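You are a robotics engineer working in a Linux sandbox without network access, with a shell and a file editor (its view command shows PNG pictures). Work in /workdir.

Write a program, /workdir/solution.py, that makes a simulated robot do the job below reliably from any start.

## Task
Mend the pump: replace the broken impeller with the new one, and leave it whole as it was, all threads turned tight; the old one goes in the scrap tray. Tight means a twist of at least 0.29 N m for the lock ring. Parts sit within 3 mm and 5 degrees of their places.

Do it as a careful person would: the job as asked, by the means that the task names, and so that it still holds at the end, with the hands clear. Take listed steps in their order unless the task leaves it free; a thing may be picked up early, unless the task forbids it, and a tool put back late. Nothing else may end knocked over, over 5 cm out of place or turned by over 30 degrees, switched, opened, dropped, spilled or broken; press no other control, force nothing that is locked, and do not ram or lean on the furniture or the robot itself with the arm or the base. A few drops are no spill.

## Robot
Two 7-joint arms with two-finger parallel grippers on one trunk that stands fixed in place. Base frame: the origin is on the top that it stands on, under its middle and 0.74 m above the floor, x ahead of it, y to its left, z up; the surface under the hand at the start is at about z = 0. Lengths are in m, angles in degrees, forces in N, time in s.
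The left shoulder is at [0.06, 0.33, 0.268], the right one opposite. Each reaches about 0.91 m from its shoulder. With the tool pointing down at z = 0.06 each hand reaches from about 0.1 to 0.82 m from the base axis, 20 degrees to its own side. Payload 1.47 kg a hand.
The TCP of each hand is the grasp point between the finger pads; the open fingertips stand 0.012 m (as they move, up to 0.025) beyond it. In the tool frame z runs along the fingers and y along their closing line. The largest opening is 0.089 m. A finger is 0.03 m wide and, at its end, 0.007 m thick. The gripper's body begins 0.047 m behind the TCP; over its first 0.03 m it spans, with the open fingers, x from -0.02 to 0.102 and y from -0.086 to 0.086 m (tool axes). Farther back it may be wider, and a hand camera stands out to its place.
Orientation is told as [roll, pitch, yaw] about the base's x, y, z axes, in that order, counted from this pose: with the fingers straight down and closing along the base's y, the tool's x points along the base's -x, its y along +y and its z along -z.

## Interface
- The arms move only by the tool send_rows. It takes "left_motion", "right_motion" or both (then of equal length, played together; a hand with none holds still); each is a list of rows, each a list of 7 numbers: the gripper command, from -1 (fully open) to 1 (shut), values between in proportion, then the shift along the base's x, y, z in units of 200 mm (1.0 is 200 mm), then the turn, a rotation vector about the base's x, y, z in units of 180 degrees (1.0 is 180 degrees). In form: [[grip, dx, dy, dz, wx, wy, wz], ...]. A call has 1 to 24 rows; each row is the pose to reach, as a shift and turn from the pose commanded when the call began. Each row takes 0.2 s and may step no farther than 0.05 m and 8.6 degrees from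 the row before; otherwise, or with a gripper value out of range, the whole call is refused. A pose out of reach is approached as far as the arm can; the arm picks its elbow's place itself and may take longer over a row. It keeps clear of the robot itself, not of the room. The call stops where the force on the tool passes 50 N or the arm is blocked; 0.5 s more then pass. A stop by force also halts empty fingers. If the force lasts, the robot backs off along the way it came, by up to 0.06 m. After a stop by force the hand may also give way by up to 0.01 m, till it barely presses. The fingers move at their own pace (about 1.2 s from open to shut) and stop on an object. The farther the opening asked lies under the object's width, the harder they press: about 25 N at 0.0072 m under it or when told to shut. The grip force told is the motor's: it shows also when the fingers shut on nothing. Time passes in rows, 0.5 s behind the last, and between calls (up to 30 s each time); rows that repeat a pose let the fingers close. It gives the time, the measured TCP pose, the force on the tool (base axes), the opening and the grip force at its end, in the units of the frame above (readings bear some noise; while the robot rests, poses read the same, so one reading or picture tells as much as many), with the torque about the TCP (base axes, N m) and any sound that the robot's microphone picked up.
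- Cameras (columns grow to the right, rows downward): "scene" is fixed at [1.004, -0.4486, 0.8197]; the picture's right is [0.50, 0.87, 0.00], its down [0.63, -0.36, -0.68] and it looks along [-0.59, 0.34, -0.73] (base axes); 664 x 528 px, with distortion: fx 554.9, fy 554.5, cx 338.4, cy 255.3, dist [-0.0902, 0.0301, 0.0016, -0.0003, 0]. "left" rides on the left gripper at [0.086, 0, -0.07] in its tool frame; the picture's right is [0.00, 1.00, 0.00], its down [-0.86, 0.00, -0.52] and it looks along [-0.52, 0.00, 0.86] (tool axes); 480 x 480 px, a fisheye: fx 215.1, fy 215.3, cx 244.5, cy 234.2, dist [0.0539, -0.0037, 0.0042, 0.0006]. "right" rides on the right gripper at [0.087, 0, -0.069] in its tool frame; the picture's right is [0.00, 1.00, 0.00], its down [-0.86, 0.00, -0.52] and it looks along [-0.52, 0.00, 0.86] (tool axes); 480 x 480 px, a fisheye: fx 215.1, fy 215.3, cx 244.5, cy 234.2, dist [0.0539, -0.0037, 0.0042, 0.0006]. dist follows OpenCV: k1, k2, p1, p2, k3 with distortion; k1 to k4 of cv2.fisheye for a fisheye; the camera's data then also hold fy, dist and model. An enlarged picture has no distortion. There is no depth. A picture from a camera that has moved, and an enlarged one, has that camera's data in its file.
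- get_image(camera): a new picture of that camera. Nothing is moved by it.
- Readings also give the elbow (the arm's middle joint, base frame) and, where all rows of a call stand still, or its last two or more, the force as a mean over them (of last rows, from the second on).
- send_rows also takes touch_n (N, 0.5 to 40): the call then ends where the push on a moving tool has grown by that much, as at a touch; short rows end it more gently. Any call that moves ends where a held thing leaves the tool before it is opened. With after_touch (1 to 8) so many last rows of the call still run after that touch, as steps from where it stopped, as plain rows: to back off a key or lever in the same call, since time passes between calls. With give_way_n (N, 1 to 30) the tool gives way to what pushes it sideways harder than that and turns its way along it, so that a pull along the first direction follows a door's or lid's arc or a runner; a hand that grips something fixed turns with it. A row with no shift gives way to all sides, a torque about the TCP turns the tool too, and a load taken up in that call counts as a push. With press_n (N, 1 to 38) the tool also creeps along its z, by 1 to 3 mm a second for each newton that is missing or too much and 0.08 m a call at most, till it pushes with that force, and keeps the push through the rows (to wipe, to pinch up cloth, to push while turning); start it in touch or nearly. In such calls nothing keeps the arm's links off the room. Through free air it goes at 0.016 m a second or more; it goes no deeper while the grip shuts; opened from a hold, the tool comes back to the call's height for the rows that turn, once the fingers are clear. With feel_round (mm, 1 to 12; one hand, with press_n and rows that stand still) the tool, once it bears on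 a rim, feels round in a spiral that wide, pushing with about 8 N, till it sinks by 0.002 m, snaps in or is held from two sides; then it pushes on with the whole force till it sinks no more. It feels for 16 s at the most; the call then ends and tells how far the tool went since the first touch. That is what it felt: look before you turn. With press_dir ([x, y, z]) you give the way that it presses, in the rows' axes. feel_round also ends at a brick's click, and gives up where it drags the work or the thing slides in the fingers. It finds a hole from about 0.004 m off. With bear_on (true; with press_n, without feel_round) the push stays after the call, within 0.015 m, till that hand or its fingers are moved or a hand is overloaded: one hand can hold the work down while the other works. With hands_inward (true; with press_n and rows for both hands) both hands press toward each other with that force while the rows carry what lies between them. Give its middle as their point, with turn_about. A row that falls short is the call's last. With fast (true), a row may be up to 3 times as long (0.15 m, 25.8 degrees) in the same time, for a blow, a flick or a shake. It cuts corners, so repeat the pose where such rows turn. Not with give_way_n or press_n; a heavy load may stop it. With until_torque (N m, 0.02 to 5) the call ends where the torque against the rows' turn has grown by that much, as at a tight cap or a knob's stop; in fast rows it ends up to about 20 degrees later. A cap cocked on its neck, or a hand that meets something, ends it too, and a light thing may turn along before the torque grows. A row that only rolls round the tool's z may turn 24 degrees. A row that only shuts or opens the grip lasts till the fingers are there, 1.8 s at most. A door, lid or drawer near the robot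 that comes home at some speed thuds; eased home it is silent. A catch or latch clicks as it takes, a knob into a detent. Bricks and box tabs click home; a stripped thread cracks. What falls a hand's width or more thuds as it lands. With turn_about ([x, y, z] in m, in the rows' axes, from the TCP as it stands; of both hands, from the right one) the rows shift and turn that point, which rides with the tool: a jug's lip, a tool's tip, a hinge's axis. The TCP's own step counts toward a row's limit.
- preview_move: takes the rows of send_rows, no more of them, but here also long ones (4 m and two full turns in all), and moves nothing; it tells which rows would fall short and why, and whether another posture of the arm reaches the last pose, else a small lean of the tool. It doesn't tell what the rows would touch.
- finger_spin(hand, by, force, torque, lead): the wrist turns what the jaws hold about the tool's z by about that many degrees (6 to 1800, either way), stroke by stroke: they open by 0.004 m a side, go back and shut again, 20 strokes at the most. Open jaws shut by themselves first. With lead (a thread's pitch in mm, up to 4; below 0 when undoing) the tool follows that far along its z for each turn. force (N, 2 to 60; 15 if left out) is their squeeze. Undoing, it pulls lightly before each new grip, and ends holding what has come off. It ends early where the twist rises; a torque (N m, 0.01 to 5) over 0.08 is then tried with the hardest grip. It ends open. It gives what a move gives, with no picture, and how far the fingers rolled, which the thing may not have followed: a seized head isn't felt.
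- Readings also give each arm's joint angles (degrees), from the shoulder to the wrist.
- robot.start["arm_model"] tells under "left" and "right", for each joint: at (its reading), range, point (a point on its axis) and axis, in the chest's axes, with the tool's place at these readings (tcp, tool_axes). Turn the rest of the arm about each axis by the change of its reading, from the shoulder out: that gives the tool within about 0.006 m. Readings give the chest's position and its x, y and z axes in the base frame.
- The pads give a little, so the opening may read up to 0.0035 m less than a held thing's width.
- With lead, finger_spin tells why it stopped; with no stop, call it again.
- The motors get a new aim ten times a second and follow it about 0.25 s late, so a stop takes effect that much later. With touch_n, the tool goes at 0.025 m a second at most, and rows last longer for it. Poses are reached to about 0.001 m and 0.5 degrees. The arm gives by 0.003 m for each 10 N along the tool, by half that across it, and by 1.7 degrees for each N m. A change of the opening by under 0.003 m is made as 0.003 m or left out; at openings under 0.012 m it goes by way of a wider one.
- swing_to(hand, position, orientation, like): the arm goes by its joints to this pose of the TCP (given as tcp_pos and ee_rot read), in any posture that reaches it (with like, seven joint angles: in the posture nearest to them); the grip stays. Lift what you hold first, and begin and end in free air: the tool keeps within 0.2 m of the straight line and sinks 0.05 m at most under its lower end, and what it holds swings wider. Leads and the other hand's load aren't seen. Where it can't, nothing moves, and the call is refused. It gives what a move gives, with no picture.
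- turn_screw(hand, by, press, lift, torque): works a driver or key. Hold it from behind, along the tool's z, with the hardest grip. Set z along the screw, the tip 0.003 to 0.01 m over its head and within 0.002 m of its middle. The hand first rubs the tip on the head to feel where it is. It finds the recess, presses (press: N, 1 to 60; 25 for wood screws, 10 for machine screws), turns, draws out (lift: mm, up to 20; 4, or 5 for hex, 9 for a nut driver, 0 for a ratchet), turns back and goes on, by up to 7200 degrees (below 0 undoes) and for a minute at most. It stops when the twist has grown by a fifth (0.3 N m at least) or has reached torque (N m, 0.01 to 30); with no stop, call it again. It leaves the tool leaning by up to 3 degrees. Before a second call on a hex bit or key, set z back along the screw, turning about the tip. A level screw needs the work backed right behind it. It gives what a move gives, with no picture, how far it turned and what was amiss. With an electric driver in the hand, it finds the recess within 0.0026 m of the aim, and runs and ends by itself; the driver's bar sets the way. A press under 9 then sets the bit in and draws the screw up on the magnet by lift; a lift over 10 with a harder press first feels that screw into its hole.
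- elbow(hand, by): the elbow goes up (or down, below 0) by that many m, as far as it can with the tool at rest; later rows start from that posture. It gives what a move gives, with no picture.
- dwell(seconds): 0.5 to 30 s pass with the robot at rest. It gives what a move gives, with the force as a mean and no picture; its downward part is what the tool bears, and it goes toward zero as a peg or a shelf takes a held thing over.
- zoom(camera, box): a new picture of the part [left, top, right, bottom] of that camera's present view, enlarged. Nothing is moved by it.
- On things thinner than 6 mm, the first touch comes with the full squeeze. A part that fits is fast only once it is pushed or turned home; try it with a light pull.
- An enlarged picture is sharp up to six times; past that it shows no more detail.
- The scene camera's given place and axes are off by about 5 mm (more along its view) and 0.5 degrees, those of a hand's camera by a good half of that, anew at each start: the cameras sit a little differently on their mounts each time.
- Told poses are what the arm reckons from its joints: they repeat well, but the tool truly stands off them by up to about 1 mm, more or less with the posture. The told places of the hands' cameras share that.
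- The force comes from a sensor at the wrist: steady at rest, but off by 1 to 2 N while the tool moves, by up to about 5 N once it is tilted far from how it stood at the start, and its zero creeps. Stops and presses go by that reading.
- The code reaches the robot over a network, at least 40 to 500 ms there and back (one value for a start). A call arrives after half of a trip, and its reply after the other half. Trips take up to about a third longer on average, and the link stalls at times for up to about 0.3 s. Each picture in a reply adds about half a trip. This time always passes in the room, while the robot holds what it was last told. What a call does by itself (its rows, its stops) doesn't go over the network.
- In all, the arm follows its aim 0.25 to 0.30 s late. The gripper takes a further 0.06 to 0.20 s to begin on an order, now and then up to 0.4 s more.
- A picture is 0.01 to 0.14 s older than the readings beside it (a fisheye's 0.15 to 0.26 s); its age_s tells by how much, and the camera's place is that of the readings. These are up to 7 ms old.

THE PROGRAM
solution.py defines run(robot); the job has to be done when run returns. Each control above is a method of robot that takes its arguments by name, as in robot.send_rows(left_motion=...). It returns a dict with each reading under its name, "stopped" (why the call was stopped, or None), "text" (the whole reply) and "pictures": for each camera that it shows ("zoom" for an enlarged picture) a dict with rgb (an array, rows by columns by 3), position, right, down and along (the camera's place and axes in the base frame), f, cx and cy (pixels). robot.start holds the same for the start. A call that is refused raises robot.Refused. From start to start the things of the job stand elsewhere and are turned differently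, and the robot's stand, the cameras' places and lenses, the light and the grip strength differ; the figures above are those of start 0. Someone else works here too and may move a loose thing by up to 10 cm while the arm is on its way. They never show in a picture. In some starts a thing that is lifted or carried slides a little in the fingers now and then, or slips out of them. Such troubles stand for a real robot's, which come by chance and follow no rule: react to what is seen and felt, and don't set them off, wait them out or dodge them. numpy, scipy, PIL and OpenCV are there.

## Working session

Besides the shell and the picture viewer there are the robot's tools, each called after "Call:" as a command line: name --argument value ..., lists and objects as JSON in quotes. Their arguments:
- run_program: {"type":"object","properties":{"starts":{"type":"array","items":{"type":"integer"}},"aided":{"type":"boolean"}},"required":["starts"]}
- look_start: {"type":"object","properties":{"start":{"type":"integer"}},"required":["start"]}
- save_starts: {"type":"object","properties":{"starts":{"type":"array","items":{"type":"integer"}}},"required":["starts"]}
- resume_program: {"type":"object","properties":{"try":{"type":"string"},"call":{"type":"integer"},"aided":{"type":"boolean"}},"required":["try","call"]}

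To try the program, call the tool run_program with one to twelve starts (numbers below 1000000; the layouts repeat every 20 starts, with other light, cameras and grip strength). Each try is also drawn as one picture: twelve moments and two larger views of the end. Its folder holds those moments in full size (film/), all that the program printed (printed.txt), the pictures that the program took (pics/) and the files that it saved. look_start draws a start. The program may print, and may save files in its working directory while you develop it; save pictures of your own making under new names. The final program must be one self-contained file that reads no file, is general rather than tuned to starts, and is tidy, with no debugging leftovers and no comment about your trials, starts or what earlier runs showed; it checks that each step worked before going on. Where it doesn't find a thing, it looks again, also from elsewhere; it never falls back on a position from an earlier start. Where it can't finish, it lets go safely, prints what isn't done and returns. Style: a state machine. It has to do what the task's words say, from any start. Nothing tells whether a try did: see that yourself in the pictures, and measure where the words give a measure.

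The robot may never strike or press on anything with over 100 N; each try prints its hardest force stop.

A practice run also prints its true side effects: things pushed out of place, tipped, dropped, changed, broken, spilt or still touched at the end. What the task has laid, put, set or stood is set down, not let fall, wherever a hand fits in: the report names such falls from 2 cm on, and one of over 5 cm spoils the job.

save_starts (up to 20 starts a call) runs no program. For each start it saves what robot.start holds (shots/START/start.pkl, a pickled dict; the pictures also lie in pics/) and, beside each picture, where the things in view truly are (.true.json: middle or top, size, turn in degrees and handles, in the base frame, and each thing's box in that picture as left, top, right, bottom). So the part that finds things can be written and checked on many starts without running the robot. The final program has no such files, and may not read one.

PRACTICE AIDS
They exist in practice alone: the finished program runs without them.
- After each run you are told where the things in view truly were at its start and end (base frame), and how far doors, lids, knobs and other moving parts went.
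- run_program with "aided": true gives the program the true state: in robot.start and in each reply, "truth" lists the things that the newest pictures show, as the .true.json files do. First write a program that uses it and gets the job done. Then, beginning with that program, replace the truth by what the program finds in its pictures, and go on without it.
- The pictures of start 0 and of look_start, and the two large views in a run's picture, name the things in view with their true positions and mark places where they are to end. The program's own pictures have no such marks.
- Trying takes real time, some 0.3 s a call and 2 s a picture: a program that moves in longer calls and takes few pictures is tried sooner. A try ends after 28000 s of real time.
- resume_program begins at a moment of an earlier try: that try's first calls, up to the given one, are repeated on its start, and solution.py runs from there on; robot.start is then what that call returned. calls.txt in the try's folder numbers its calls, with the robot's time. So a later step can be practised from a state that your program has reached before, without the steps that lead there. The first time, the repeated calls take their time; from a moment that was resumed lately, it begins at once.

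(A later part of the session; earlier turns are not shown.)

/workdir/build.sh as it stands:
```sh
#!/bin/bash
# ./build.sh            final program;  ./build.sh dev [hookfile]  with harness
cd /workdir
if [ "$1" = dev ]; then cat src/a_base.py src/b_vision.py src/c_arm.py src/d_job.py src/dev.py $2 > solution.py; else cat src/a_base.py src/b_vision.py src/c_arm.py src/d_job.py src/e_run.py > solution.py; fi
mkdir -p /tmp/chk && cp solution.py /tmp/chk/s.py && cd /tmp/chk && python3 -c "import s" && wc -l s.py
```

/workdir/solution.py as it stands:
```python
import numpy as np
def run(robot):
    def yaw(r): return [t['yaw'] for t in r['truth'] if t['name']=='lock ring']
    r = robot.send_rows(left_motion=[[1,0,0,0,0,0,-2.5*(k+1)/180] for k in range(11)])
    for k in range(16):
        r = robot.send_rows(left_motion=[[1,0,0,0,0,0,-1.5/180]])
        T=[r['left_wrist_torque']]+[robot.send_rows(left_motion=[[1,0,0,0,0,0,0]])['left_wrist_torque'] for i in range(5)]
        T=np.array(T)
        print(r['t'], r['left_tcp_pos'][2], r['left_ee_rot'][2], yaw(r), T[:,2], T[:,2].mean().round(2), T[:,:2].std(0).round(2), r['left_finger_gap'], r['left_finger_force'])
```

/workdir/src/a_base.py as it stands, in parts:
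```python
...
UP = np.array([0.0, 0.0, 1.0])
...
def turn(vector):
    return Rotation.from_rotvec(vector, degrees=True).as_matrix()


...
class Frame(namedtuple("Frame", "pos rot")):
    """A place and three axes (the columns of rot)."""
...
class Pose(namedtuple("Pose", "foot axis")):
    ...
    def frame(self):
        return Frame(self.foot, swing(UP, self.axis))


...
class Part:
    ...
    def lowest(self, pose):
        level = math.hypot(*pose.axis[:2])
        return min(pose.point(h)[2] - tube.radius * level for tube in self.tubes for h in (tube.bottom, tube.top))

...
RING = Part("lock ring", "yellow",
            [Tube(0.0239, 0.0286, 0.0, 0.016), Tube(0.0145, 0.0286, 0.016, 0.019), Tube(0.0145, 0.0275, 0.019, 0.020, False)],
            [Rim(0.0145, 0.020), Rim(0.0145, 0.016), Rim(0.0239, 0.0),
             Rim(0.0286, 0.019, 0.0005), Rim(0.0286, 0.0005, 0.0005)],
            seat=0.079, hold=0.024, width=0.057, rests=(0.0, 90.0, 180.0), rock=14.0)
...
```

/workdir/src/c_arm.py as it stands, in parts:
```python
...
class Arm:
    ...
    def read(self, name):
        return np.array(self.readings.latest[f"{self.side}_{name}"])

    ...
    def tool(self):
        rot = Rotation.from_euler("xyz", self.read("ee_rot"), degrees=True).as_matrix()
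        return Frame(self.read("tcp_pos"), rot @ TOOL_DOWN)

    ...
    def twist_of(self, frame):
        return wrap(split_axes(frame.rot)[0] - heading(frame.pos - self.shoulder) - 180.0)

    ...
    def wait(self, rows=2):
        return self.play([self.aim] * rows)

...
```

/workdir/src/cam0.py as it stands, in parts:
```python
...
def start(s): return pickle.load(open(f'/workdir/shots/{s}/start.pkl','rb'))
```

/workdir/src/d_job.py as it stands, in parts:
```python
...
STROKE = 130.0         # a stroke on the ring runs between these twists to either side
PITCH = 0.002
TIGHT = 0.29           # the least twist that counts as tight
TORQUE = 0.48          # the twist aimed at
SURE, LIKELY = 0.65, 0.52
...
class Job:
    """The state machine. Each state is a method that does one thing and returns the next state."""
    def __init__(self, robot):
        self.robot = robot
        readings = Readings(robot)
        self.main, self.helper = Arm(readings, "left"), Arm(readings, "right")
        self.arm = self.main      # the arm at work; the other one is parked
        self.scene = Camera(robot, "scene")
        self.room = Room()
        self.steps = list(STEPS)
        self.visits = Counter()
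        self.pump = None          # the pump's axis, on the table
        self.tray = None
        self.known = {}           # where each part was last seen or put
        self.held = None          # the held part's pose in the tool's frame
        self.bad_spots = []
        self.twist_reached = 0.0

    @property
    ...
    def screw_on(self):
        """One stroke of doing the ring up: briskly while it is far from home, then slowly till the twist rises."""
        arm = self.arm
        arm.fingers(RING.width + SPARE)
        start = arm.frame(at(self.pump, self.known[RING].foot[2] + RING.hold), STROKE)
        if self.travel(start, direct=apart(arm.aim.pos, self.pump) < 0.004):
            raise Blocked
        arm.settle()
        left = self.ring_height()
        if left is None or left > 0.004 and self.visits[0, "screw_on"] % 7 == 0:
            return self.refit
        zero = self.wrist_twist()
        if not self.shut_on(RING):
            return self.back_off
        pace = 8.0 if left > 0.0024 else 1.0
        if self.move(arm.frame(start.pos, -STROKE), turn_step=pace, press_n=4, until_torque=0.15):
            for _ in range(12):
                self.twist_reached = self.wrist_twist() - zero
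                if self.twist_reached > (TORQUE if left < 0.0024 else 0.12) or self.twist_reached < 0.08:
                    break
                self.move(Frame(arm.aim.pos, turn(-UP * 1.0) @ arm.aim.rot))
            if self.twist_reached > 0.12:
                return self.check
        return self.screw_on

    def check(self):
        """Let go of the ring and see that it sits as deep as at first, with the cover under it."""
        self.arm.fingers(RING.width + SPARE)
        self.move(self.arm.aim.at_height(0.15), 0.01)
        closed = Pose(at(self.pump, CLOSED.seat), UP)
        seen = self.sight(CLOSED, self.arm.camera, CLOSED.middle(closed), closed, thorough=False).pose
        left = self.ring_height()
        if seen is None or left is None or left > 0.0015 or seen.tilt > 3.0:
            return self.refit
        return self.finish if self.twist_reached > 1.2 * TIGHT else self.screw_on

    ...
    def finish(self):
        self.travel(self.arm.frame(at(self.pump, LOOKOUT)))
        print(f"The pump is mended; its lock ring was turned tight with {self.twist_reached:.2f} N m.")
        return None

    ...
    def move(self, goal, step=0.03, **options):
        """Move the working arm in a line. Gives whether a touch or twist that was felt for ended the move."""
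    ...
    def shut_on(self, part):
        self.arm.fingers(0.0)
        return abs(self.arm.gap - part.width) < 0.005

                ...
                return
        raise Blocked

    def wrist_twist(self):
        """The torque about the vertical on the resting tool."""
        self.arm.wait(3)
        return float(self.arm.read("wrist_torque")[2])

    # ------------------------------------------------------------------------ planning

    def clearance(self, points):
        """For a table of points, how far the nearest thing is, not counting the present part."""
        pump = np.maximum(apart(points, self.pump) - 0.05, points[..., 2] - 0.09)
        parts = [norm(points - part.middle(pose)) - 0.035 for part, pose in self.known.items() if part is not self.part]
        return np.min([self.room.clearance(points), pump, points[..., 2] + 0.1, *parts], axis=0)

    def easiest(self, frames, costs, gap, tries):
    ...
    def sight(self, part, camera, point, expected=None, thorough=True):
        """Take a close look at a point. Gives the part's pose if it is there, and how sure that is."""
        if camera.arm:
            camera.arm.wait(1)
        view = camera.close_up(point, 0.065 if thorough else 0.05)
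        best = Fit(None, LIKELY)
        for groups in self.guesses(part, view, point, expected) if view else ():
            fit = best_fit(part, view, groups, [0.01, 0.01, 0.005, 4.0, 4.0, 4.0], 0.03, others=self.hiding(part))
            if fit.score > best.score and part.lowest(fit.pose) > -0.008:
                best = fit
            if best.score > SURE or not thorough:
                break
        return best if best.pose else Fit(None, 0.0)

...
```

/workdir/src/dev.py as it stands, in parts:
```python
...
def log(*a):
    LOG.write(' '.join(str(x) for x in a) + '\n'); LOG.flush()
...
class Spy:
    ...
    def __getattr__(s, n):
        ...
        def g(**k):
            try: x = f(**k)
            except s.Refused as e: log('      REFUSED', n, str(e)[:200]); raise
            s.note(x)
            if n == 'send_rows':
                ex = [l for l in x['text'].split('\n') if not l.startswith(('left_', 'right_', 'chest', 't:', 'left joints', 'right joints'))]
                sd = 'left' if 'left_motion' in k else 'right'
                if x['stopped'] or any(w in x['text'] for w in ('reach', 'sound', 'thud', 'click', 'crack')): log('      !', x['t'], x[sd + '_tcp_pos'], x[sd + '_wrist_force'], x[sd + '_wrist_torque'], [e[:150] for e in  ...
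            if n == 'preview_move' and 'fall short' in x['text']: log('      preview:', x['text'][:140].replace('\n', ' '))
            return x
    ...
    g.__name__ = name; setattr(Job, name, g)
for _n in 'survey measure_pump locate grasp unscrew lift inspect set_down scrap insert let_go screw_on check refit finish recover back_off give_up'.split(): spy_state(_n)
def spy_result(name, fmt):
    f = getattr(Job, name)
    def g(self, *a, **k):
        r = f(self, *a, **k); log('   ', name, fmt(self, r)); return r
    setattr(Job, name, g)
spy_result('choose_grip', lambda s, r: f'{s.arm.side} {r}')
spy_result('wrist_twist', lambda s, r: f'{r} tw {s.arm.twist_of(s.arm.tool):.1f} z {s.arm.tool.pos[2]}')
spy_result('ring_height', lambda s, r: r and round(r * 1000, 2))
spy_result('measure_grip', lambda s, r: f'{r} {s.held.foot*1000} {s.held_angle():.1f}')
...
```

```bash
cd /workdir && python3 - <<'EOF'
import re
p='src/d_job.py'; s=open(p).read()
old=s[s.index("        zero = self.wrist_twist()"):s.index("    def check(self):")]
new='''        self.idle_torque, self.torque = arm.read("wrist_torque")[2], 0.0
        if not self.shut_on(RING):
            return self.back_off
        near_home = left < 0.0024
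        if self.move(arm.frame(start.pos, -STROKE), turn_step=1.0 if near_home else 8.0, press_n=4, until_torque=0.2):
            return self.tighten if near_home else self.check
        return self.screw_on

    def tighten(self):
        """Turn on, degree by degree, till the wrist has felt the torque aimed at or the stroke is used up."""
        arm = self.arm
        for _ in range(45):
            for _ in range(3):
                arm.wait(1)
                self.torque = max(self.torque, arm.read("wrist_torque")[2] - self.idle_torque)
            if self.torque > TORQUE or arm.twist_of(arm.aim) < -STROKE:
                break
            self.move(Frame(arm.aim.pos, turn(-UP) @ arm.aim.rot))
        return self.check

'''
s=s.replace(old,new)
s=s.replace("return self.finish if self.twist_reached > 1.2 * TIGHT else self.screw_on","return self.finish if self.torque > 1.3 * TIGHT else self.screw_on")
s=s.replace("{self.twist_reached:.2f}","{self.torque:.2f}")
s=s.replace("        self.twist_reached = 0.0\n","        self.idle_torque = 0.0    # what the wrist reads about the vertical with open fingers\n        self.torque = 0.0         # the most that it has felt in the present stroke on the ring\n")
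old=s[s.index("    def wrist_twist(self):"):s.index("    # ------------------------------------------------------------------------ planning")]
s=s.replace(old,"")
s=s.replace("TIGHT = 0.29           # the least twist that counts as tight\nTORQUE = 0.48          # the twist aimed at","TIGHT = 0.29           # the least torque that counts as tight\nTORQUE = 0.45          # the torque aimed at")
s=s.replace("part.lowest(fit.pose) > -0.008","part.lowest(fit.pose) > -0.012")
open(p,'w').write(s)
p='src/dev.py'; s=open(p).read()
s=s.replace("spy_result('wrist_twist', lambda s, r: f'{r} tw {s.arm.twist_of(s.arm.tool):.1f} z {s.arm.tool.pos[2]}')\n","spy_result('tighten', lambda s, r: f\"torque {s.torque:.2f} ring yaw {TRUTH.get('lock ring', {}).get('yaw')}\"); Job.tighten.__name__ = 'tighten'\n")
s=s.replace("screw_on check refit","screw_on tighten check refit")
s=s.replace("""                if x['stopped'] or any(""","""                if J[0] and J[0].torque > 0 and J[0].main.gap < .06: log('        Tz', x[sd + '_wrist_torque'][2], x[sd + '_ee_rot'][2], TRUTH.get('lock ring', {}).get('yaw'))
                if x['stopped'] or any(""")
open(p,'w').write(s)
EOF
./build.sh dev
```

```text
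1429 s.py
```

Call:
run_program --starts '[0,1,7,15,17,16]' --aided true

```text
start 0: the program ran to its end; ended at 884 s after 557 calls; force stops 0; side effects: none; picture: runs/021_start0/film.png
truly, at the start (base frame, m): new impeller middle [0.673, -0.264, 0.035], turned -25.0 degrees; pump cover middle [0.55, -0.075, 0.108], turned 0.0 degrees; lock ring middle [0.55, -0.075, 0.089], turned 0.0 degrees; pump scrap top [0.28, -0.075, 0.004], turned 0.0 degrees; leaflet middle [0.534, 0.17, 0.133], turned 4.0 degrees; scrap tray middle [0.28, -0.075, 0.015], turned 0.0 degrees; impeller holder middle [0.623, -0.22, 0.009], turned -15.0 degrees
truly, at the end (base frame, m): new impeller middle [0.551, -0.075, 0.075], turned -3.0 degrees; pump cover middle [0.55, -0.075, 0.108], turned -9.0 degrees; lock ring middle [0.55, -0.075, 0.089], turned -178.0 degrees; broken impeller middle [0.29, -0.072, 0.039], turned 21.0 degrees; pump scrap top [0.28, -0.075, 0.004], turned 0.0 degrees; leaflet middle [0.534, 0.17, 0.133], turned 4.0 degrees; impeller holder middle [0.623, -0.22, 0.009], turned -15.0 degrees; scrap tray middle [0.28, -0.075, 0.015], turned 0.0 degrees
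The pump is mended; its lock ring was turned tight with 0.51 N m.
{'grasp': 7, 'set_down': 2, 'insert': 3, 'screw_on': 5, 'recover': 1, 'back_off': 1}

start 1: the program ran to its end; ended at 815 s after 618 calls; force stops 0; side effects: none; picture: runs/021_start1/film.png
truly, at the start (base frame, m): new impeller middle [0.38, -0.03, 0.035], turned 90.0 degrees; pump cover middle [0.45, 0.075, 0.108], turned -180.0 degrees; lock ring middle [0.45, 0.075, 0.089], turned -180.0 degrees; pump scrap top [0.72, 0.075, 0.004], turned -180.0 degrees; leaflet middle [0.59, -0.211, 0.133], turned 173.0 degrees; impeller holder middle [0.26, 0.11, 0.009], turned -180.0 degrees
truly, at the end (base frame, m): pump cover middle [0.45, 0.075, 0.108], turned 86.0 degrees; lock ring middle [0.45, 0.075, 0.089], turned 174.0 degrees; broken impeller middle [0.704, 0.079, 0.039], turned -169.0 degrees; pump scrap top [0.72, 0.075, 0.004], turned 180.0 degrees; impeller holder middle [0.26, 0.11, 0.009], turned -180.0 degrees; leaflet middle [0.59, -0.211, 0.133], turned 173.0 degrees; scrap tray middle [0.72, 0.075, 0.015], turned 180.0 degrees
The pump is mended; its lock ring was turned tight with 0.47 N m.
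{'grasp': 6, 'set_down': 2, 'insert': 3, 'screw_on': 5, 'back_off': 13}

start 7: the program ran to its end; ended at 753 s after 593 calls; force stops 0; side effects: none; picture: runs/021_start7/film.png
truly, at the start (base frame, m): new impeller middle [0.486, 0.115, 0.039], turned 131.0 degrees; pump cover middle [0.55, 0.075, 0.108], turned 180.0 degrees; lock ring middle [0.55, 0.075, 0.089], turned 180.0 degrees; pump scrap top [0.82, 0.075, 0.004], turned 180.0 degrees; impeller holder middle [0.36, 0.11, 0.009], turned 180.0 degrees; leaflet middle [0.667, -0.222, 0.133], turned -175.0 degrees
truly, at the end (base frame, m): pump cover middle [0.55, 0.075, 0.108], turned 121.0 degrees; lock ring middle [0.55, 0.075, 0.089], turned -134.0 degrees; broken impeller middle [0.814, 0.072, 0.039], turned -111.0 degrees; pump scrap top [0.82, 0.075, 0.004], turned 180.0 degrees; impeller holder middle [0.36, 0.11, 0.009], turned 180.0 degrees; leaflet middle [0.667, -0.222, 0.133], turned -175.0 degrees; scrap tray middle [0.82, 0.075, 0.015], turned 180.0 degrees
The pump is mended; its lock ring was turned tight with 0.53 N m.
{'grasp': 7, 'set_down': 2, 'insert': 7, 'screw_on': 5, 'back_off': 10}

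start 15: the program ran to its end; ended at 666 s after 501 calls; force stops 0; side effects: none; picture: runs/021_start15/film.png
truly, at the start (base frame, m): new impeller middle [0.092, 0.018, 0.035], turned -5.0 degrees; pump cover middle [0.225, 0.0, 0.108], turned -90.0 degrees; lock ring middle [0.225, 0.0, 0.089], turned -90.0 degrees; broken impeller middle [0.225, 0.0, 0.075], turned -90.0 degrees; pump scrap top [0.225, 0.27, 0.004], turned -90.0 degrees; leaflet middle [0.586, 0.038, 0.133], turned -94.0 degrees; scrap tray middle [0.225, 0.27, 0.015], turned -90.0 degrees; impeller holder middle [0.19, -0.19, 0.009], turned -90.0 degrees
truly, at the end (base frame, m): pump cover middle [0.225, 0.0, 0.108], turned -86.0 degrees; lock ring middle [0.225, 0.0, 0.089], turned 8.0 degrees; broken impeller middle [0.227, 0.263, 0.039], turned -107.0 degrees; pump scrap top [0.225, 0.27, 0.004], turned -90.0 degrees; impeller holder middle [0.19, -0.19, 0.009], turned -90.0 degrees; scrap tray middle [0.225, 0.27, 0.015], turned -90.0 degrees; leaflet middle [0.586, 0.038, 0.133], turned -94.0 degrees
The pump is mended; its lock ring was turned tight with 0.47 N m.
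{'grasp': 6, 'set_down': 2, 'insert': 3, 'screw_on': 5}

start 17: the program ran to its end; ended at 839 s after 569 calls; force stops 0; side effects: none; picture: runs/021_start17/film.png
truly, at the start (base frame, m): new impeller middle [0.079, -0.176, 0.035], turned -106.0 degrees; pump cover middle [0.225, 0.05, 0.108], turned -90.0 degrees; lock ring middle [0.225, 0.05, 0.089], turned -90.0 degrees; pump scrap top [0.225, 0.32, 0.004], turned -90.0 degrees; scrap tray middle [0.225, 0.32, 0.015], turned -90.0 degrees; leaflet middle [0.594, 0.104, 0.133], turned -95.0 degrees; impeller holder middle [0.19, -0.14, 0.009], turned -90.0 degrees
truly, at the end (base frame, m): pump cover middle [0.226, 0.05, 0.108], turned -89.0 degrees; lock ring middle [0.225, 0.05, 0.089], turned 37.0 degrees; broken impeller middle [0.229, 0.312, 0.039], turned -66.0 degrees; pump scrap top [0.225, 0.32, 0.004], turned -90.0 degrees; impeller holder middle [0.19, -0.14, 0.009], turned -90.0 degrees; scrap tray middle [0.225, 0.32, 0.015], turned -90.0 degrees; leaflet middle [0.594, 0.104, 0.133], turned -95.0 degrees
The pump is mended; its lock ring was turned tight with 0.49 N m.
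{'grasp': 7, 'set_down': 3, 'insert': 3, 'screw_on': 5}

start 16: the program ran to its end; ended at 320 s after 261 calls; force stops 0; side effects: none; picture: runs/021_start16/film.png
truly, at the start (base frame, m): new impeller middle [0.427, 0.241, 0.035], turned -45.0 degrees; pump cover middle [0.45, 0.075, 0.108], turned 180.0 degrees; lock ring middle [0.45, 0.075, 0.089], turned 180.0 degrees; pump scrap top [0.72, 0.075, 0.004], turned 180.0 degrees; leaflet middle [0.478, -0.282, 0.133], turned -163.0 degrees; impeller holder middle [0.371, 0.21, 0.009], turned -147.0 degrees
truly, at the end (base frame, m): new impeller middle [0.427, 0.241, 0.035], turned -45.0 degrees; pump cover middle [0.538, 0.202, 0.023], turned -162.0 degrees; lock ring middle [0.451, -0.078, 0.01], turned -43.0 degrees; broken impeller middle [0.716, 0.077, 0.039], turned -168.0 degrees; pump scrap top [0.72, 0.075, 0.004], turned 180.0 degrees; scrap tray middle [0.72, 0.075, 0.015], turned 180.0 degrees; leaflet middle [0.478, -0.282, 0.133], turned -163.0 degrees; impeller holder middle [0.371, 0.21, 0.009], turned -147.0 degrees
Stopped: too many tries to locate. Not done: the new impeller in its place on the pump; the cover in its place on the pump; the lock ring in its place on the pump; the lock ring turned tight.
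{'grasp': 3, 'set_down': 2, 'back_off': 15}
```

```bash
cd /workdir; ls runs | tail -8; tail -32 runs/021_start16/log.txt | cut -c1-300; echo ======; grep -n "EXC\|REFUSED\|BACK_OFF\|reach" runs/021_start1/log.txt | cut -c1-330 | head -30
```

```text
019_start3
020_start3
021_start0
021_start1
021_start15
021_start16
021_start17
021_start7
      ! 303.0 [0.705, 0.0791, 0.23] [0.4, 0.1, 0.5] [-0.01, 0.05, -0.01] ['left hand out of reach, approached as far as the arm can: row 1 (row 1: the arm is stretched; short by 0.023 m and 0.0 degrees)']
   EXC Blocked  ['locate:824', 'search:1279', 'lookouts:1265', 'move:1057']
 303.0 BACK_OFF [3] left tcp [705.   79.1 230. ] tw 0 gap 0.0308
 304.1 LOCATE [3] left tcp [704.8  79.7 229.3] tw 0 gap 0.0308
      ! 305.2 [0.7027, 0.0795, 0.2368] [0.3, 0.0, 0.2] [0.0, 0.04, -0.01] ['left hand out of reach, approached as far as the arm can: row 1 (row 1: the arm is stretched; short by 0.018 m and 0.0 degrees)']
   EXC Blocked  ['locate:824', 'search:1279', 'lookouts:1265', 'move:1057']
 305.2 BACK_OFF [3] left tcp [702.7  79.5 236.8] tw 0 gap 0.0308
 306.2 LOCATE [3] left tcp [702.7  79.6 236.9] tw 0 gap 0.0308
      ! 307.2 [0.7015, 0.0804, 0.2415] [-0.3, 0.1, 0.9] [-0.02, -0.05, 0.0] ['left hand out of reach, approached as far as the arm can: row 1 (row 1: the arm is stretched; short by 0.017 m and 0.0 degrees)']
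   EXC Blocked  ['locate:824', 'search:1279', 'lookouts:1265', 'move:1057']
 307.2 BACK_OFF [3] left tcp [701.5  80.4 241.5] tw 0 gap 0.0308
 308.2 LOCATE [3] left tcp [701.7  80.4 242. ] tw 0 gap 0.0308
      ! 309.1 [0.7008, 0.0809, 0.245] [0.1, 0.2, 0.2] [-0.03, 0.02, -0.01] ['left hand out of reach, approached as far as the arm can: row 1 (row 1: the arm is stretched; short by 0.016 m and 0.0 degrees)']
   EXC Blocked  ['locate:824', 'search:1279', 'lookouts:1265', 'move:1057']
 309.1 BACK_OFF [3] left tcp [700.8  80.9 245. ] tw 0 gap 0.0308
 310.2 LOCATE [3] left tcp [700.8  80.9 244.8] tw 0 gap 0.0308
      ! 311.1 [0.699, 0.082, 0.2528] [-0.1, 0.2, 0.3] [-0.03, -0.02, -0.01] ['left hand out of reach, approached as far as the arm can: row 1 (row 1: the arm is stretched; short by 0.01 m and 0.0 degrees)']
   EXC Blocked  ['locate:824', 'search:1279', 'lookouts:1265', 'move:1057']
 311.1 BACK_OFF [3] left tcp [699.   82.  252.8] tw 0 gap 0.0308
 312.2 LOCATE [3] left tcp [698.8  81.8 253. ] tw 0 gap 0.0308
      ! 313.4 [0.698, 0.0822, 0.2579] [0.0, 0.2, 0.6] [-0.03, 0.0, -0.01] ['left hand out of reach, approached as far as the arm can: row 1 (row 1: the arm is stretched; short by 0.023 m and 0.0 degrees)']
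   EXC Blocked  ['locate:824', 'search:1279', 'lookouts:1265', 'move:1057']
 313.4 BACK_OFF [3] left tcp [698.   82.2 257.9] tw 0 gap 0.0308
 314.5 LOCATE [3] left tcp [698.2  82.2 257.3] tw 0 gap 0.0308
      ! 315.4 [0.6973, 0.0827, 0.2594] [0.3, -0.1, 0.2] [0.01, 0.04, -0.01] ['left hand out of reach, approached as far as the arm can: row 1 (row 1: the arm is stretched; short by 0.02 m and 0.0 degrees)']
   EXC Blocked  ['locate:824', 'search:1279', 'lookouts:1265', 'move:1057']
 315.4 BACK_OFF [3] left tcp [697.3  82.7 259.4] tw 0 gap 0.0308
 316.4 LOCATE [3] left tcp [697.3  82.6 259.5] tw 0 gap 0.0308
      ! 317.4 [0.6957, 0.0825, 0.2628] [0.1, -0.3, 0.2] [0.04, 0.0, -0.01] ['left hand out of reach, approached as far as the arm can: row 1 (row 1: the arm is stretched; short by 0.017 m and 0.0 degrees)']
   EXC Blocked  ['locate:824', 'search:1279', 'lookouts:1265', 'move:1057']
 317.4 BACK_OFF [3] left tcp [695.7  82.5 262.8] tw 0 gap 0.0308
 318.4 BACK_OFF [3] left tcp [695.8  82.6 263.3] tw 0 gap 0.0308
======
59:      preview: left hand would fall short: row 2 (row 2: the arm is stretched; short by 0.006 m and 0.0 degrees; another posture of the arm reaches the las
67:      ! 337.1 [0.7025, 0.0779, 0.2237] [0.1, 0.0, 0.4] [0.0, 0.01, -0.02] ['left hand out of reach, approached as far as the arm can: row 2 (row 2: the arm is stretched; short by 0.012 m and 0.0 degrees)']
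68:   EXC Blocked  ['locate:824', 'search:1279', 'lookouts:1265', 'move:1057']
69: 337.1 BACK_OFF [3] left tcp [702.5  77.9 223.7] tw -0 gap 0.0307
71:      ! 339.4 [0.7004, 0.0801, 0.2322] [0.4, 0.1, 0.9] [-0.04, 0.07, -0.02] ['left hand out of reach, approached as far as the arm can: row 1 (row 1: the arm is stretched; short by 0.02 m and 0.0 degrees)']
72:   EXC Blocked  ['locate:824', 'search:1279', 'lookouts:1265', 'move:1057']
73: 339.4 BACK_OFF [3] left tcp [700.4  80.1 232.2] tw -0 gap 0.0307
75:      ! 341.6 [0.6999, 0.0805, 0.2345] [0.0, 0.1, 0.3] [-0.02, 0.0, -0.03] ['left hand out of reach, approached as far as the arm can: row 1 (row 1: the arm is stretched; short by 0.021 m and 0.0 degrees)']
76:   EXC Blocked  ['locate:824', 'search:1279', 'lookouts:1265', 'move:1057']
77: 341.6 BACK_OFF [3] left tcp [699.9  80.5 234.5] tw -0 gap 0.0307
79:      ! 343.8 [0.6983, 0.0813, 0.2384] [0.0, 0.2, 0.0] [-0.05, 0.01, -0.02] ['left hand out of reach, approached as far as the arm can: row 1 (row 1: the arm is stretched; short by 0.019 m and 0.0 degrees)']
80:   EXC Blocked  ['locate:824', 'search:1279', 'lookouts:1265', 'move:1057']
81: 343.8 BACK_OFF [3] left tcp [698.3  81.3 238.4] tw -0 gap 0.0307
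83:      ! 346.2 [0.6973, 0.0826, 0.2485] [0.2, 0.5, 0.2] [-0.07, 0.04, -0.02] ['left hand out of reach, approached as far as the arm can: row 1 (row 1: the arm is stretched; short by 0.011 m and 0.0 degrees)']
84:   EXC Blocked  ['locate:824', 'search:1279', 'lookouts:1265', 'move:1057']
85: 346.2 BACK_OFF [3] left tcp [697.3  82.6 248.5] tw 0 gap 0.0307
87:      ! 348.4 [0.6949, 0.0844, 0.2551] [0.6, 0.2, 0.1] [-0.05, 0.09, -0.02] ['left hand out of reach, approached as far as the arm can: row 1 (row 1: the arm is stretched; short by 0.009 m and 0.0 degrees)']
88:   EXC Blocked  ['locate:824', 'search:1279', 'lookouts:1265', 'move:1057']
89: 348.4 BACK_OFF [3] left tcp [694.9  84.4 255.1] tw 0 gap 0.0307
91:      ! 350.6 [0.694, 0.0843, 0.2576] [-0.1, 0.0, 0.2] [-0.02, -0.01, -0.02] ['left hand out of reach, approached as far as the arm can: row 1 (row 1: the arm is stretched; short by 0.022 m and 0.0 degrees)']
92:   EXC Blocked  ['locate:824', 'search:1279', 'lookouts:1265', 'move:1057']
93: 350.6 BACK_OFF [3] left tcp [694.   84.3 257.6] tw 0 gap 0.0307
95:      ! 352.9 [0.6934, 0.0856, 0.2616] [0.2, -0.1, 0.5] [-0.01, 0.03, -0.02] ['left hand out of reach, approached as far as the arm can: row 1 (row 1: the arm is stretched; short by 0.018 m and 0.0 degrees)']
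96:   EXC Blocked  ['locate:824', 'search:1279', 'lookouts:1265', 'move:1057']
97: 352.9 BACK_OFF [3] left tcp [693.4  85.6 261.6] tw 0 gap 0.0307
99:      ! 355.1 [0.692, 0.0859, 0.2655] [0.4, 0.2, 0.2] [-0.05, 0.06, -0.03] ['left hand out of reach, approached as far as the arm can: row 1 (row 1: the arm is stretched; short by 0.014 m and 0.0 degrees)']
100:   EXC Blocked  ['locate:824', 'search:1279', 'lookouts:1265', 'move:1057']
101: 355.1 BACK_OFF [3] left tcp [692.   85.9 265.5] tw 0 gap 0.0307
103:      ! 357.3 [0.6919, 0.0869, 0.2676] [0.3, 0.5, 0.6] [-0.1, 0.05, -0.02] ['left hand out of reach, approached as far as the arm can: row 1 (row 1: the arm is stretched; short by 0.012 m and 0.0 degrees)']
104:   EXC Blocked  ['locate:824', 'search:1279', 'lookouts:1265', 'move:1057']
```

```bash
cd /workdir && grep -v "fit#" runs/021_start7/log.txt | cut -c1-290 | sed -n 18,110p
```

```text
      ! 183.3 [0.5105, 0.2191, 0.024] [-0.2, 0.1, 0.0] [0.0, -0.03, 0.0] ["stopped in row 6 (left hand): the force on the tool changed by as much as was asked; the commanded pose now lies on the row's line, as far along as th"]
 183.3 LET_GO [6] left tcp [510.5 219.1  24. ] tw 0 gap 0.0581 held [-1.1  1.3 23.8] ang -0.3
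 188.1 LOCATE [6] left tcp [510.4 219.3 189.7] tw 0 gap 0.0762
 188.9 LOCATE [5] left tcp [510.4 219.  189.7] tw 0 gap 0.0762
 195.0 GRASP [5] left tcp [549.6  73.7 329.7] tw -0 gap 0.0762
    choose_grip left (60, 0)
 217.3 LIFT [5] left tcp [549.1  73.5 132.1] tw 60 gap 0.0245
 221.8 INSPECT [5] left tcp [549.3  74.  189.7] tw 60 gap 0.0245 held [ 0.1 -0.  46.5] ang -0.2
    measure_grip True [ 0.5  0.8 46.8] -0.1
 222.6 SET_DOWN [5] left tcp [549.3  74.  189.7] tw 60 gap 0.0245 held [ 0.5  0.8 46.8] ang -0.1
    measure_grip True [ 1.7  1.4 46.6] 0.0
      ! 235.8 [0.4299, -0.0397, 0.0471] [0.2, 0.2, -0.2] [-0.02, 0.01, 0.03] ["stopped in row 6 (left hand): the force on the tool changed by as much as was asked; the commanded pose now lies on the row's line, as far along as th"]
 235.8 LET_GO [5] left tcp [429.9 -39.7  47.1] tw 30 gap 0.0245 held [ 1.7  1.4 46.6] ang 0.0
 240.6 LOCATE [5] left tcp [429.9 -39.3 190.5] tw 30 gap 0.0432
 241.4 LOCATE [4] left tcp [430.  -39.4 190.3] tw 30 gap 0.0432
 247.3 GRASP [4] left tcp [549.   73.7 329.6] tw 0 gap 0.0432
      preview: left hand would fall short: row 2, 3 (row 2: the arm is stretched; short by 0.14 m and 4.0 degrees; no clear posture reaches the last pose f
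      preview: left hand would fall short: row 2, 3 (row 2: the arm is stretched; short by 0.12 m and 4.0 degrees; no clear posture reaches the last pose f
      preview: left hand would fall short: row 2, 3 (row 2: the arm is stretched; short by 0.157 m and 4.0 degrees; no clear posture reaches the last pose 
      preview: left hand would fall short: row 2, 3 (row 2: the arm is stretched; short by 0.102 m and 3.0 degrees; no clear posture reaches the last pose 
      preview: left hand would fall short: row 1, 2, 3 (row 1: the arm is stretched; short by 0.013 m and 0.0 degrees; no clear posture reaches the last po
      preview: left hand would fall short: row 2, 3 (row 2: the arm is stretched; short by 0.086 m and 2.0 degrees; no clear posture reaches the last pose 
    choose_grip left (-60, -22)
 272.0 LIFT [4] left tcp [549.5  73.3 122.2] tw -60 gap 0.0119
 276.6 INSPECT [4] left tcp [549.   73.7 190.8] tw -60 gap 0.0119 held [-31.4   0.4  76.8] ang -21.9
    measure_grip True [-30.7  -0.6  75.6] -22.0
 277.4 SCRAP [4] left tcp [548.9  73.8 190.4] tw -60 gap 0.0119 held [-30.7  -0.6  75.6] ang -22.0
    measure_grip True [-32.4  -0.   75.2] -22.0
      ! 291.9 [0.8158, 0.0714, 0.0862] [-0.1, -0.1, 0.0] [0.03, -0.06, 0.04] ["stopped in row 7 (left hand): the force on the tool changed by as much as was asked; the commanded pose now lies on the row's line, as far along as th"]
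 291.9 LET_GO [4] left tcp [815.8  71.4  86.2] tw -0 gap 0.0119 held [-32.4  -0.   75.2] ang -22.0
 296.5 LOCATE [4] left tcp [815.6  71.3 189.7] tw -0 gap 0.0309
 297.3 LOCATE [3] left tcp [815.4  71.2 189.9] tw -0 gap 0.0309
      ! 298.9 [0.8131, 0.0726, 0.2116] [0.0, -0.5, -0.5] [0.05, -0.02, 0.03] ['left hand out of reach, approached as far as the arm can: row 2 (row 2: the arm is stretched; short by 0.023 m and 0.0 degrees)']
   EXC Blocked  ['locate:824', 'search:1279', 'lookouts:1265', 'move:1057']
 298.9 BACK_OFF [3] left tcp [813.1  72.6 211.6] tw -0 gap 0.0309
 299.9 LOCATE [3] left tcp [813.1  72.7 211.5] tw -0 gap 0.0309
      ! 301.7 [0.8109, 0.0739, 0.2219] [0.0, -0.6, -0.6] [0.07, -0.03, 0.03] ['left hand out of reach, approached as far as the arm can: row 1 (row 1: the arm is stretched; short by 0.012 m and 0.0 degrees)']
   EXC Blocked  ['locate:824', 'search:1279', 'lookouts:1265', 'move:1057']
 301.7 BACK_OFF [3] left tcp [810.9  73.9 221.9] tw -0 gap 0.0309
 303.5 LOCATE [3] left tcp [811.3  72.9 221. ] tw -0 gap 0.0309
      ! 305.0 [0.8097, 0.0733, 0.2329] [-0.1, -0.4, -0.5] [0.05, -0.04, 0.03] ['left hand out of reach, approached as far as the arm can: row 1 (row 1: the arm is stretched; short by 0.019 m and 0.0 degrees)']
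   EXC Blocked  ['locate:824', 'search:1279', 'lookouts:1265', 'move:1057']
 305.0 BACK_OFF [3] left tcp [809.7  73.3 232.9] tw -1 gap 0.0309
 306.1 LOCATE [3] left tcp [809.7  73.4 232.6] tw -1 gap 0.0309
      ! 307.1 [0.8079, 0.0735, 0.2383] [0.1, -0.5, -0.6] [0.05, -0.02, 0.03] ['left hand out of reach, approached as far as the arm can: row 1 (row 1: the arm is stretched; short by 0.018 m and 0.0 degrees)']
   EXC Blocked  ['locate:824', 'search:1279', 'lookouts:1265', 'move:1057']
 307.1 BACK_OFF [3] left tcp [807.9  73.5 238.3] tw -0 gap 0.0309
 308.1 LOCATE [3] left tcp [808.   73.6 238. ] tw -0 gap 0.0309
      ! 309.0 [0.8066, 0.0741, 0.2434] [-0.4, 0.2, -0.6] [-0.04, -0.08, 0.01] ['left hand out of reach, approached as far as the arm can: row 1 (row 1: the arm is stretched; short by 0.015 m and 0.0 degrees)']
   EXC Blocked  ['locate:824', 'search:1279', 'lookouts:1265', 'move:1057']
 309.0 BACK_OFF [3] left tcp [806.6  74.1 243.4] tw -0 gap 0.0309
 310.0 LOCATE [3] left tcp [806.9  74.1 244. ] tw -0 gap 0.0309
      ! 311.0 [0.8046, 0.075, 0.252] [0.1, -0.5, -0.4] [0.06, -0.03, 0.03] ['left hand out of reach, approached as far as the arm can: row 1 (row 1: the arm is stretched; short by 0.01 m and 0.0 degrees)']
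   EXC Blocked  ['locate:824', 'search:1279', 'lookouts:1265', 'move:1057']
 311.0 BACK_OFF [3] left tcp [804.6  75.  252. ] tw -0 gap 0.0309
 312.0 LOCATE [3] left tcp [804.3  74.4 252.2] tw -0 gap 0.0309
      ! 313.0 [0.8019, 0.0754, 0.2605] [-0.1, -0.5, -0.4] [0.05, -0.04, 0.04] ['left hand out of reach, approached as far as the arm can: row 1 (row 1: the arm is stretched; short by 0.019 m and 0.0 degrees)']
   EXC Blocked  ['locate:824', 'search:1279', 'lookouts:1265', 'move:1057']
 313.0 BACK_OFF [3] left tcp [801.9  75.4 260.5] tw -0 gap 0.0309
 314.0 LOCATE [3] left tcp [801.9  75.3 260.9] tw -0 gap 0.0309
      ! 315.2 [0.8014, 0.0756, 0.2642] [-0.1, -0.4, -0.6] [0.03, -0.05, 0.03] ['left hand out of reach, approached as far as the arm can: row 1 (row 1: the arm is stretched; short by 0.016 m and 0.0 degrees)']
   EXC Blocked  ['locate:824', 'search:1279', 'lookouts:1265', 'move:1057']
 315.2 BACK_OFF [3] left tcp [801.4  75.6 264.2] tw -0 gap 0.0309
 316.2 LOCATE [3] left tcp [801.4  75.6 264.2] tw -0 gap 0.0309
      ! 317.3 [0.799, 0.0762, 0.2708] [0.0, -0.3, -0.2] [0.03, -0.02, 0.02] ['left hand out of reach, approached as far as the arm can: row 1 (row 1: the arm is stretched; short by 0.009 m and 0.0 degrees)']
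   EXC Blocked  ['locate:824', 'search:1279', 'lookouts:1265', 'move:1057']
 317.3 BACK_OFF [3] left tcp [799.   76.2 270.8] tw -0 gap 0.0309
 318.3 LOCATE [3] left tcp [799.   76.2 271.1] tw -0 gap 0.0309
 324.6 GRASP [3] left tcp [550.   74.5 330.3] tw -0 gap 0.0309
    choose_grip left (30, 0)
 345.8 LIFT [3] left tcp [485.6 113.7  80.4] tw 30 gap 0.0119
 350.8 INSPECT [3] left tcp [485.6 113.9 190.3] tw 30 gap 0.0119 held [ 0.2 -0.3 76.4] ang 0.3
    measure_grip True [-0.2  0.  76.5] 0.2
 351.6 INSERT [3] left tcp [485.6 114.  189.9] tw 30 gap 0.0119 held [-0.2  0.  76.5] ang 0.2
    measure_grip True [ 0.9  0.5 76.7] 0.4
      ! 376.3 [0.5499, 0.0746, 0.1162] [-0.1, 0.2, 0.2] [0.01, 0.04, 0.02] ["stopped in row 5 (left hand): the force on the tool changed by as much as was asked; the commanded pose now lies on the row's line, as far along as th"]
 376.3 LET_GO [3] left tcp [549.9  74.6 116.2] tw -0 gap 0.0119 held [ 0.9  0.5 76.7] ang 0.4
 380.7 LOCATE [3] left tcp [549.8  74.5 190.2] tw -0 gap 0.0309
 381.5 LOCATE [2] left tcp [549.9  74.5 190. ] tw -0 gap 0.0309
 387.5 GRASP [2] left tcp [430.4 -41.9 330.1] tw 0 gap 0.0309
    choose_grip left (30, 0)
 407.9 LIFT [2] left tcp [431.1 -40.8  46.4] tw 30 gap 0.0245
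 413.4 INSPECT [2] left tcp [430.7 -40.6 190.3] tw 30 gap 0.0245 held [ 0.1  0.  46. ] ang 0.1
    measure_grip True [-0.2  1.1 45.8] 0.0
 414.2 INSERT [2] left tcp [430.8 -40.7 190.2] tw 30 gap 0.0245 held [-0.2  1.1 45.8] ang 0.0
    measure_grip True [ 0.4  0.8 46.1] 0.1
      ! 435.3 [0.5496, 0.074, 0.1369] [0.3, -0.1, -0.8] [0.01, 0.03, 0.01] ["stopped in row 6 (left hand): the force on the tool changed by as much as was asked; the commanded pose now lies on the row's line, as far along as th"]
 437.3 INSERT [2] left tcp [549.7  74.2 167.5] tw -0 gap 0.0245 held [ 0.4  0.8 46.1] ang 0.1
    measure_grip True [ 0.2  1.  46. ] 0.2
      ! 454.8 [0.5513, 0.0735, 0.1375] [0.1, -0.1, 0.1] [0.01, 0.04, 0.0] ["stopped in row 6 (left hand): the force on the tool changed by as much as was asked; the commanded pose now lies on the row's line, as far along as th"]
 456.6 INSERT [2] left tcp [551.1  73.7 167.2] tw -0 gap 0.0245 held [ 0.2  1.  46. ] ang 0.2
    measure_grip True [ 0.5  1.2 46.3] 0.2
      ! 470.0 [0.5494, 0.0751, 0.1314] [0.5, -0.1, 0.0] [-0.01, 0.03, 0.01] ["stopped in row 10 (left hand): the force on the tool changed by as much as was asked; the commanded pose now lies on the row's line, as far along as t"]
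```

```bash
cd /workdir && grep -h "calibrated" runs/021_*/log.txt runs/018_start3/log.txt | cut -c1-200; echo; awk '/INSERT/,/SCREW_ON/' runs/021_start7/log.txt | grep -v "preview" | cut -c1-175 | head -70
```

```text
    calibrated 0.93 mid [549.5 -74.9  88.9] tilt 0.1 ERR [-0.5  0.1 -0.1] ttilt 0 [ 0.2  4.2 -1.  -3.9  3.7  2.4]
    calibrated 0.93 mid [448.8  74.7  89. ] tilt 0.0 ERR [-1.2 -0.3  0. ] ttilt 0 [-1.   0.1 -0.1 -3.5 -3.2  2. ]
    calibrated 0.93 mid [225.9   0.4  89. ] tilt 0.0 ERR [0.9 0.4 0. ] ttilt 0 [-2.1  0.2 -0.3 -0.6  1.   0.7]
    calibrated 0.94 mid [451.2  73.1  88.9] tilt 0.1 ERR [ 1.2 -1.9 -0.1] ttilt 0 [-1.2 -0.2  2.6 -1.4  1.6  1.6]
    calibrated 0.93 mid [225.2  50.7  89. ] tilt 0.1 ERR [0.2 0.7 0. ] ttilt 0 [ 1.6  0.1  4.2 -3.2  2.3 -1.1]
    calibrated 0.94 mid [549.6  73.7  89.1] tilt 0.0 ERR [-0.4 -1.3  0.1] ttilt 0 [ 4.7 -3.2 -0.2 -1.5 -2.6  4.3]
    calibrated 0.93 mid [275.6 149.8  89. ] tilt 0.0 ERR [ 0.6 -0.2 -0. ] ttilt 0 [ 0.1 -0.2 -0.9 -6.7 -2.1  2.7]

 351.6 INSERT [3] left tcp [485.6 114.  189.9] tw 30 gap 0.0119 held [-0.2  0.  76.5] ang 0.2
    fit#25 new impeller left n1 sc 0.90 mid [550.1  73.1 137.3] tilt 0.8 ERR [-0.9 -0.9 -0.7] ttilt 1 (0.1s)
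    measure_grip True [ 0.9  0.5 76.7] 0.4
      ! 376.3 [0.5499, 0.0746, 0.1162] [-0.1, 0.2, 0.2] [0.01, 0.04, 0.02] ["stopped in row 5 (left hand): the force on the tool changed by as much as was asked; the commanded
 376.3 LET_GO [3] left tcp [549.9  74.6 116.2] tw -0 gap 0.0119 held [ 0.9  0.5 76.7] ang 0.4
 380.7 LOCATE [3] left tcp [549.8  74.5 190.2] tw -0 gap 0.0309
    fit#26 new impeller left n1 sc 0.77 mid [549.2  73.8  74.1] tilt 0.2 ERR [-0.8 -1.2 -0.9] ttilt 0 (0.1s)
 381.5 LOCATE [2] left tcp [549.9  74.5 190. ] tw -0 gap 0.0309
    fit#27 cover left n1 sc 0.90 mid [430.2 -40.9  23.1] tilt 0.1 ERR [-0.8 -0.9  0.1] ttilt 0 (0.2s)
 387.5 GRASP [2] left tcp [430.4 -41.9 330.1] tw 0 gap 0.0309
    choose_grip left (30, 0)
    fit#28 cover left n1 sc 0.91 mid [430.9 -40.9  23.3] tilt 0.1 ERR [-0.1 -0.9  0.3] ttilt 0 (0.1s)
    fit#29 cover left n1 sc 0.95 mid [431.1 -41.   23.4] tilt 0.0 ERR [ 0.1 -1.   0.4] ttilt 0 (0.2s)
 407.9 LIFT [2] left tcp [431.1 -40.8  46.4] tw 30 gap 0.0245
 413.4 INSPECT [2] left tcp [430.7 -40.6 190.3] tw 30 gap 0.0245 held [ 0.1  0.  46. ] ang 0.1
    fit#30 cover left n1 sc 0.95 mid [430.3 -41.8 167.4] tilt 0.2 ERR [-0.7 -1.8  0.4] ttilt 0 (0.2s)
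    measure_grip True [-0.2  1.1 45.8] 0.0
 414.2 INSERT [2] left tcp [430.8 -40.7 190.2] tw 30 gap 0.0245 held [-0.2  1.1 45.8] ang 0.0
    fit#31 cover left n1 sc 0.95 mid [549.9  73.8 143.5] tilt 0.2 ERR [-0.1 -1.2  0.5] ttilt 0 (0.1s)
    measure_grip True [ 0.4  0.8 46.1] 0.1
      ! 435.3 [0.5496, 0.074, 0.1369] [0.3, -0.1, -0.8] [0.01, 0.03, 0.01] ["stopped in row 6 (left hand): the force on the tool changed by as much as was asked; the commanded
 437.3 INSERT [2] left tcp [549.7  74.2 167.5] tw -0 gap 0.0245 held [ 0.4  0.8 46.1] ang 0.1
    fit#32 cover left n1 sc 0.92 mid [550.2  73.6 144.5] tilt 0.1 ERR [ 0.2 -1.4  0.5] ttilt 0 (0.2s)
    measure_grip True [ 0.2  1.  46. ] 0.2
      ! 454.8 [0.5513, 0.0735, 0.1375] [0.1, -0.1, 0.1] [0.01, 0.04, 0.0] ["stopped in row 6 (left hand): the force on the tool changed by as much as was asked; the commanded 
 456.6 INSERT [2] left tcp [551.1  73.7 167.2] tw -0 gap 0.0245 held [ 0.2  1.  46. ] ang 0.2
    fit#33 cover left n1 sc 0.92 mid [548.5  74.2 143.5] tilt 0.1 ERR [-0.5 -0.8  0.5] ttilt 0 (0.2s)
    measure_grip True [ 0.5  1.2 46.3] 0.2
      ! 470.0 [0.5494, 0.0751, 0.1314] [0.5, -0.1, 0.0] [-0.01, 0.03, 0.01] ["stopped in row 10 (left hand): the force on the tool changed by as much as was asked; the command
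 470.0 LET_GO [2] left tcp [549.4  75.1 131.4] tw -0 gap 0.0245 held [ 0.5  1.2 46.3] ang 0.2
 474.2 LOCATE [2] left tcp [548.8  75.6 189.7] tw -0 gap 0.0432
    fit#34 cover left n1 sc 0.88 mid [549.   74.  108.1] tilt 0.1 ERR [ 0.  -1.   0.1] ttilt 0 (0.2s)
 475.0 LOCATE [1] left tcp [548.8  75.6 189.6] tw -0 gap 0.0432
    fit#35 lock ring left n1 sc 0.92 mid [508.  218.3   5.8] tilt 1.0 ERR [-2.  -0.7 -4.2] ttilt 0 (0.2s)
 481.2 GRASP [1] left tcp [508.9 217.7 330. ] tw -0 gap 0.0432
    choose_grip left (0, 0)
    fit#36 lock ring left n1 sc 0.00 none truth [0.414, 0.198, 0.01] 0 (0.1s)
 493.2 BACK_OFF [1] left tcp [508.  218.   43.9] tw -0 gap 0.0765
 496.3 LOCATE [1] left tcp [508.  218.1 190.4] tw -0 gap 0.0765
    fit#37 lock ring left n1 sc 0.00 none truth [0.414, 0.198, 0.01] 0 (0.1s)
    fit#37 lock ring left n148 sc 0.00 none truth [0.414, 0.198, 0.01] 0 (1.3s)
    fit#38 lock ring left n1 sc 0.00 none truth [0.414, 0.198, 0.01] 0 (0.1s)
    fit#38 lock ring left n148 sc 0.00 none truth [0.414, 0.198, 0.01] 0 (1.3s)
    fit#39 lock ring left n1 sc 0.97 mid [411.8 197.3   7.7] tilt 0.3 ERR [-2.2 -0.7 -2.3] ttilt 0 (0.2s)
 504.6 GRASP [1] left tcp [508.  218.3 330.4] tw -0 gap 0.0765
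    choose_grip left (60, 0)
    fit#40 lock ring left n1 sc 0.97 mid [413.9 196.6   9.9] tilt 0.2 ERR [-0.1 -1.4 -0.1] ttilt 0 (0.2s)
    fit#41 lock ring left n1 sc 0.98 mid [414.  196.5  10.1] tilt 0.2 ERR [ 0.  -1.5  0.1] ttilt 0 (0.2s)
 534.4 LIFT [1] left tcp [413.7 196.3  23.9] tw 60 gap 0.0561
 540.0 INSPECT [1] left tcp [413.8 196.7 189.5] tw 60 gap 0.0561 held [ 0.3  0.2 23.8] ang -0.3
    fit#42 lock ring left n1 sc 0.96 mid [414.2 197.  175.4] tilt 0.3 ERR [-0.8 -1.   0.4] ttilt 0 (0.2s)
    measure_grip True [ 0.4  0.3 23.8] -0.5
 540.9 INSERT [1] left tcp [413.7 196.8 189.2] tw 60 gap 0.0561 held [ 0.4  0.3 23.8] ang -0.5
    fit#43 lock ring left n1 sc 0.95 mid [549.6  72.5 152.3] tilt 0.3 ERR [-0.4 -0.5  0.3] ttilt 1 (0.2s)
    measure_grip True [ 1.1  1.4 24.2] -0.4
      ! 563.5 [0.5491, 0.075, 0.1195] [0.6, 0.0, -0.5] [0.0, 0.09, 0.01] ["stopped in row 6 (left hand): the force on the tool changed by as much as was asked; the commanded p
 565.9 INSERT [1] left tcp [549.4  74.9 167.6] tw -0 gap 0.0561 held [ 1.1  1.4 24.2] ang -0.4
    fit#44 lock ring left n1 sc 0.95 mid [550.   73.3 152.9] tilt 0.4 ERR [-0.  -0.7 -0.1] ttilt 0 (0.2s)
    measure_grip True [ 1.2  1.1 24.5] -0.5
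      ! 584.6 [0.55, 0.075, 0.1194] [0.5, -0.2, -0.1] [0.01, 0.08, 0.01] ["stopped in row 6 (left hand): the force on the tool changed by as much as was asked; the commanded p
 587.2 INSERT [1] left tcp [549.4  74.4 167.4] tw -0 gap 0.0561 held [ 1.2  1.1 24.5] ang -0.5
    fit#45 lock ring left n1 sc 0.96 mid [547.7  73.8 153.1] tilt 0.3 ERR [-0.3 -1.2  0.1] ttilt 1 (0.2s)
    measure_grip True [ 1.   0.9 24.4] -0.5
      ! 607.0 [0.5486, 0.0756, 0.1094] [0.9, -0.1, -0.2] [0.03, 0.11, 0.01] ["stopped in row 11 (left hand): the force on the tool changed by as much as was asked; the command
 607.0 LET_GO [1] left tcp [548.6  75.6 109.4] tw -0 gap 0.0561 held [ 1.   0.9 24.4] ang -0.5
 611.7 LOCATE [1] left tcp [547.7  75.  189.8] tw -0 gap 0.0765
    fit#46 lock ring left n1 sc 0.97 mid [549.6  73.9  94.6] tilt 0.5 ERR [-0.4 -1.1 -0.4] ttilt 0 (0.2s)
 612.5 SCREW_ON [0] left tcp [547.8  74.9 189.7] tw 0 gap 0.0765
```

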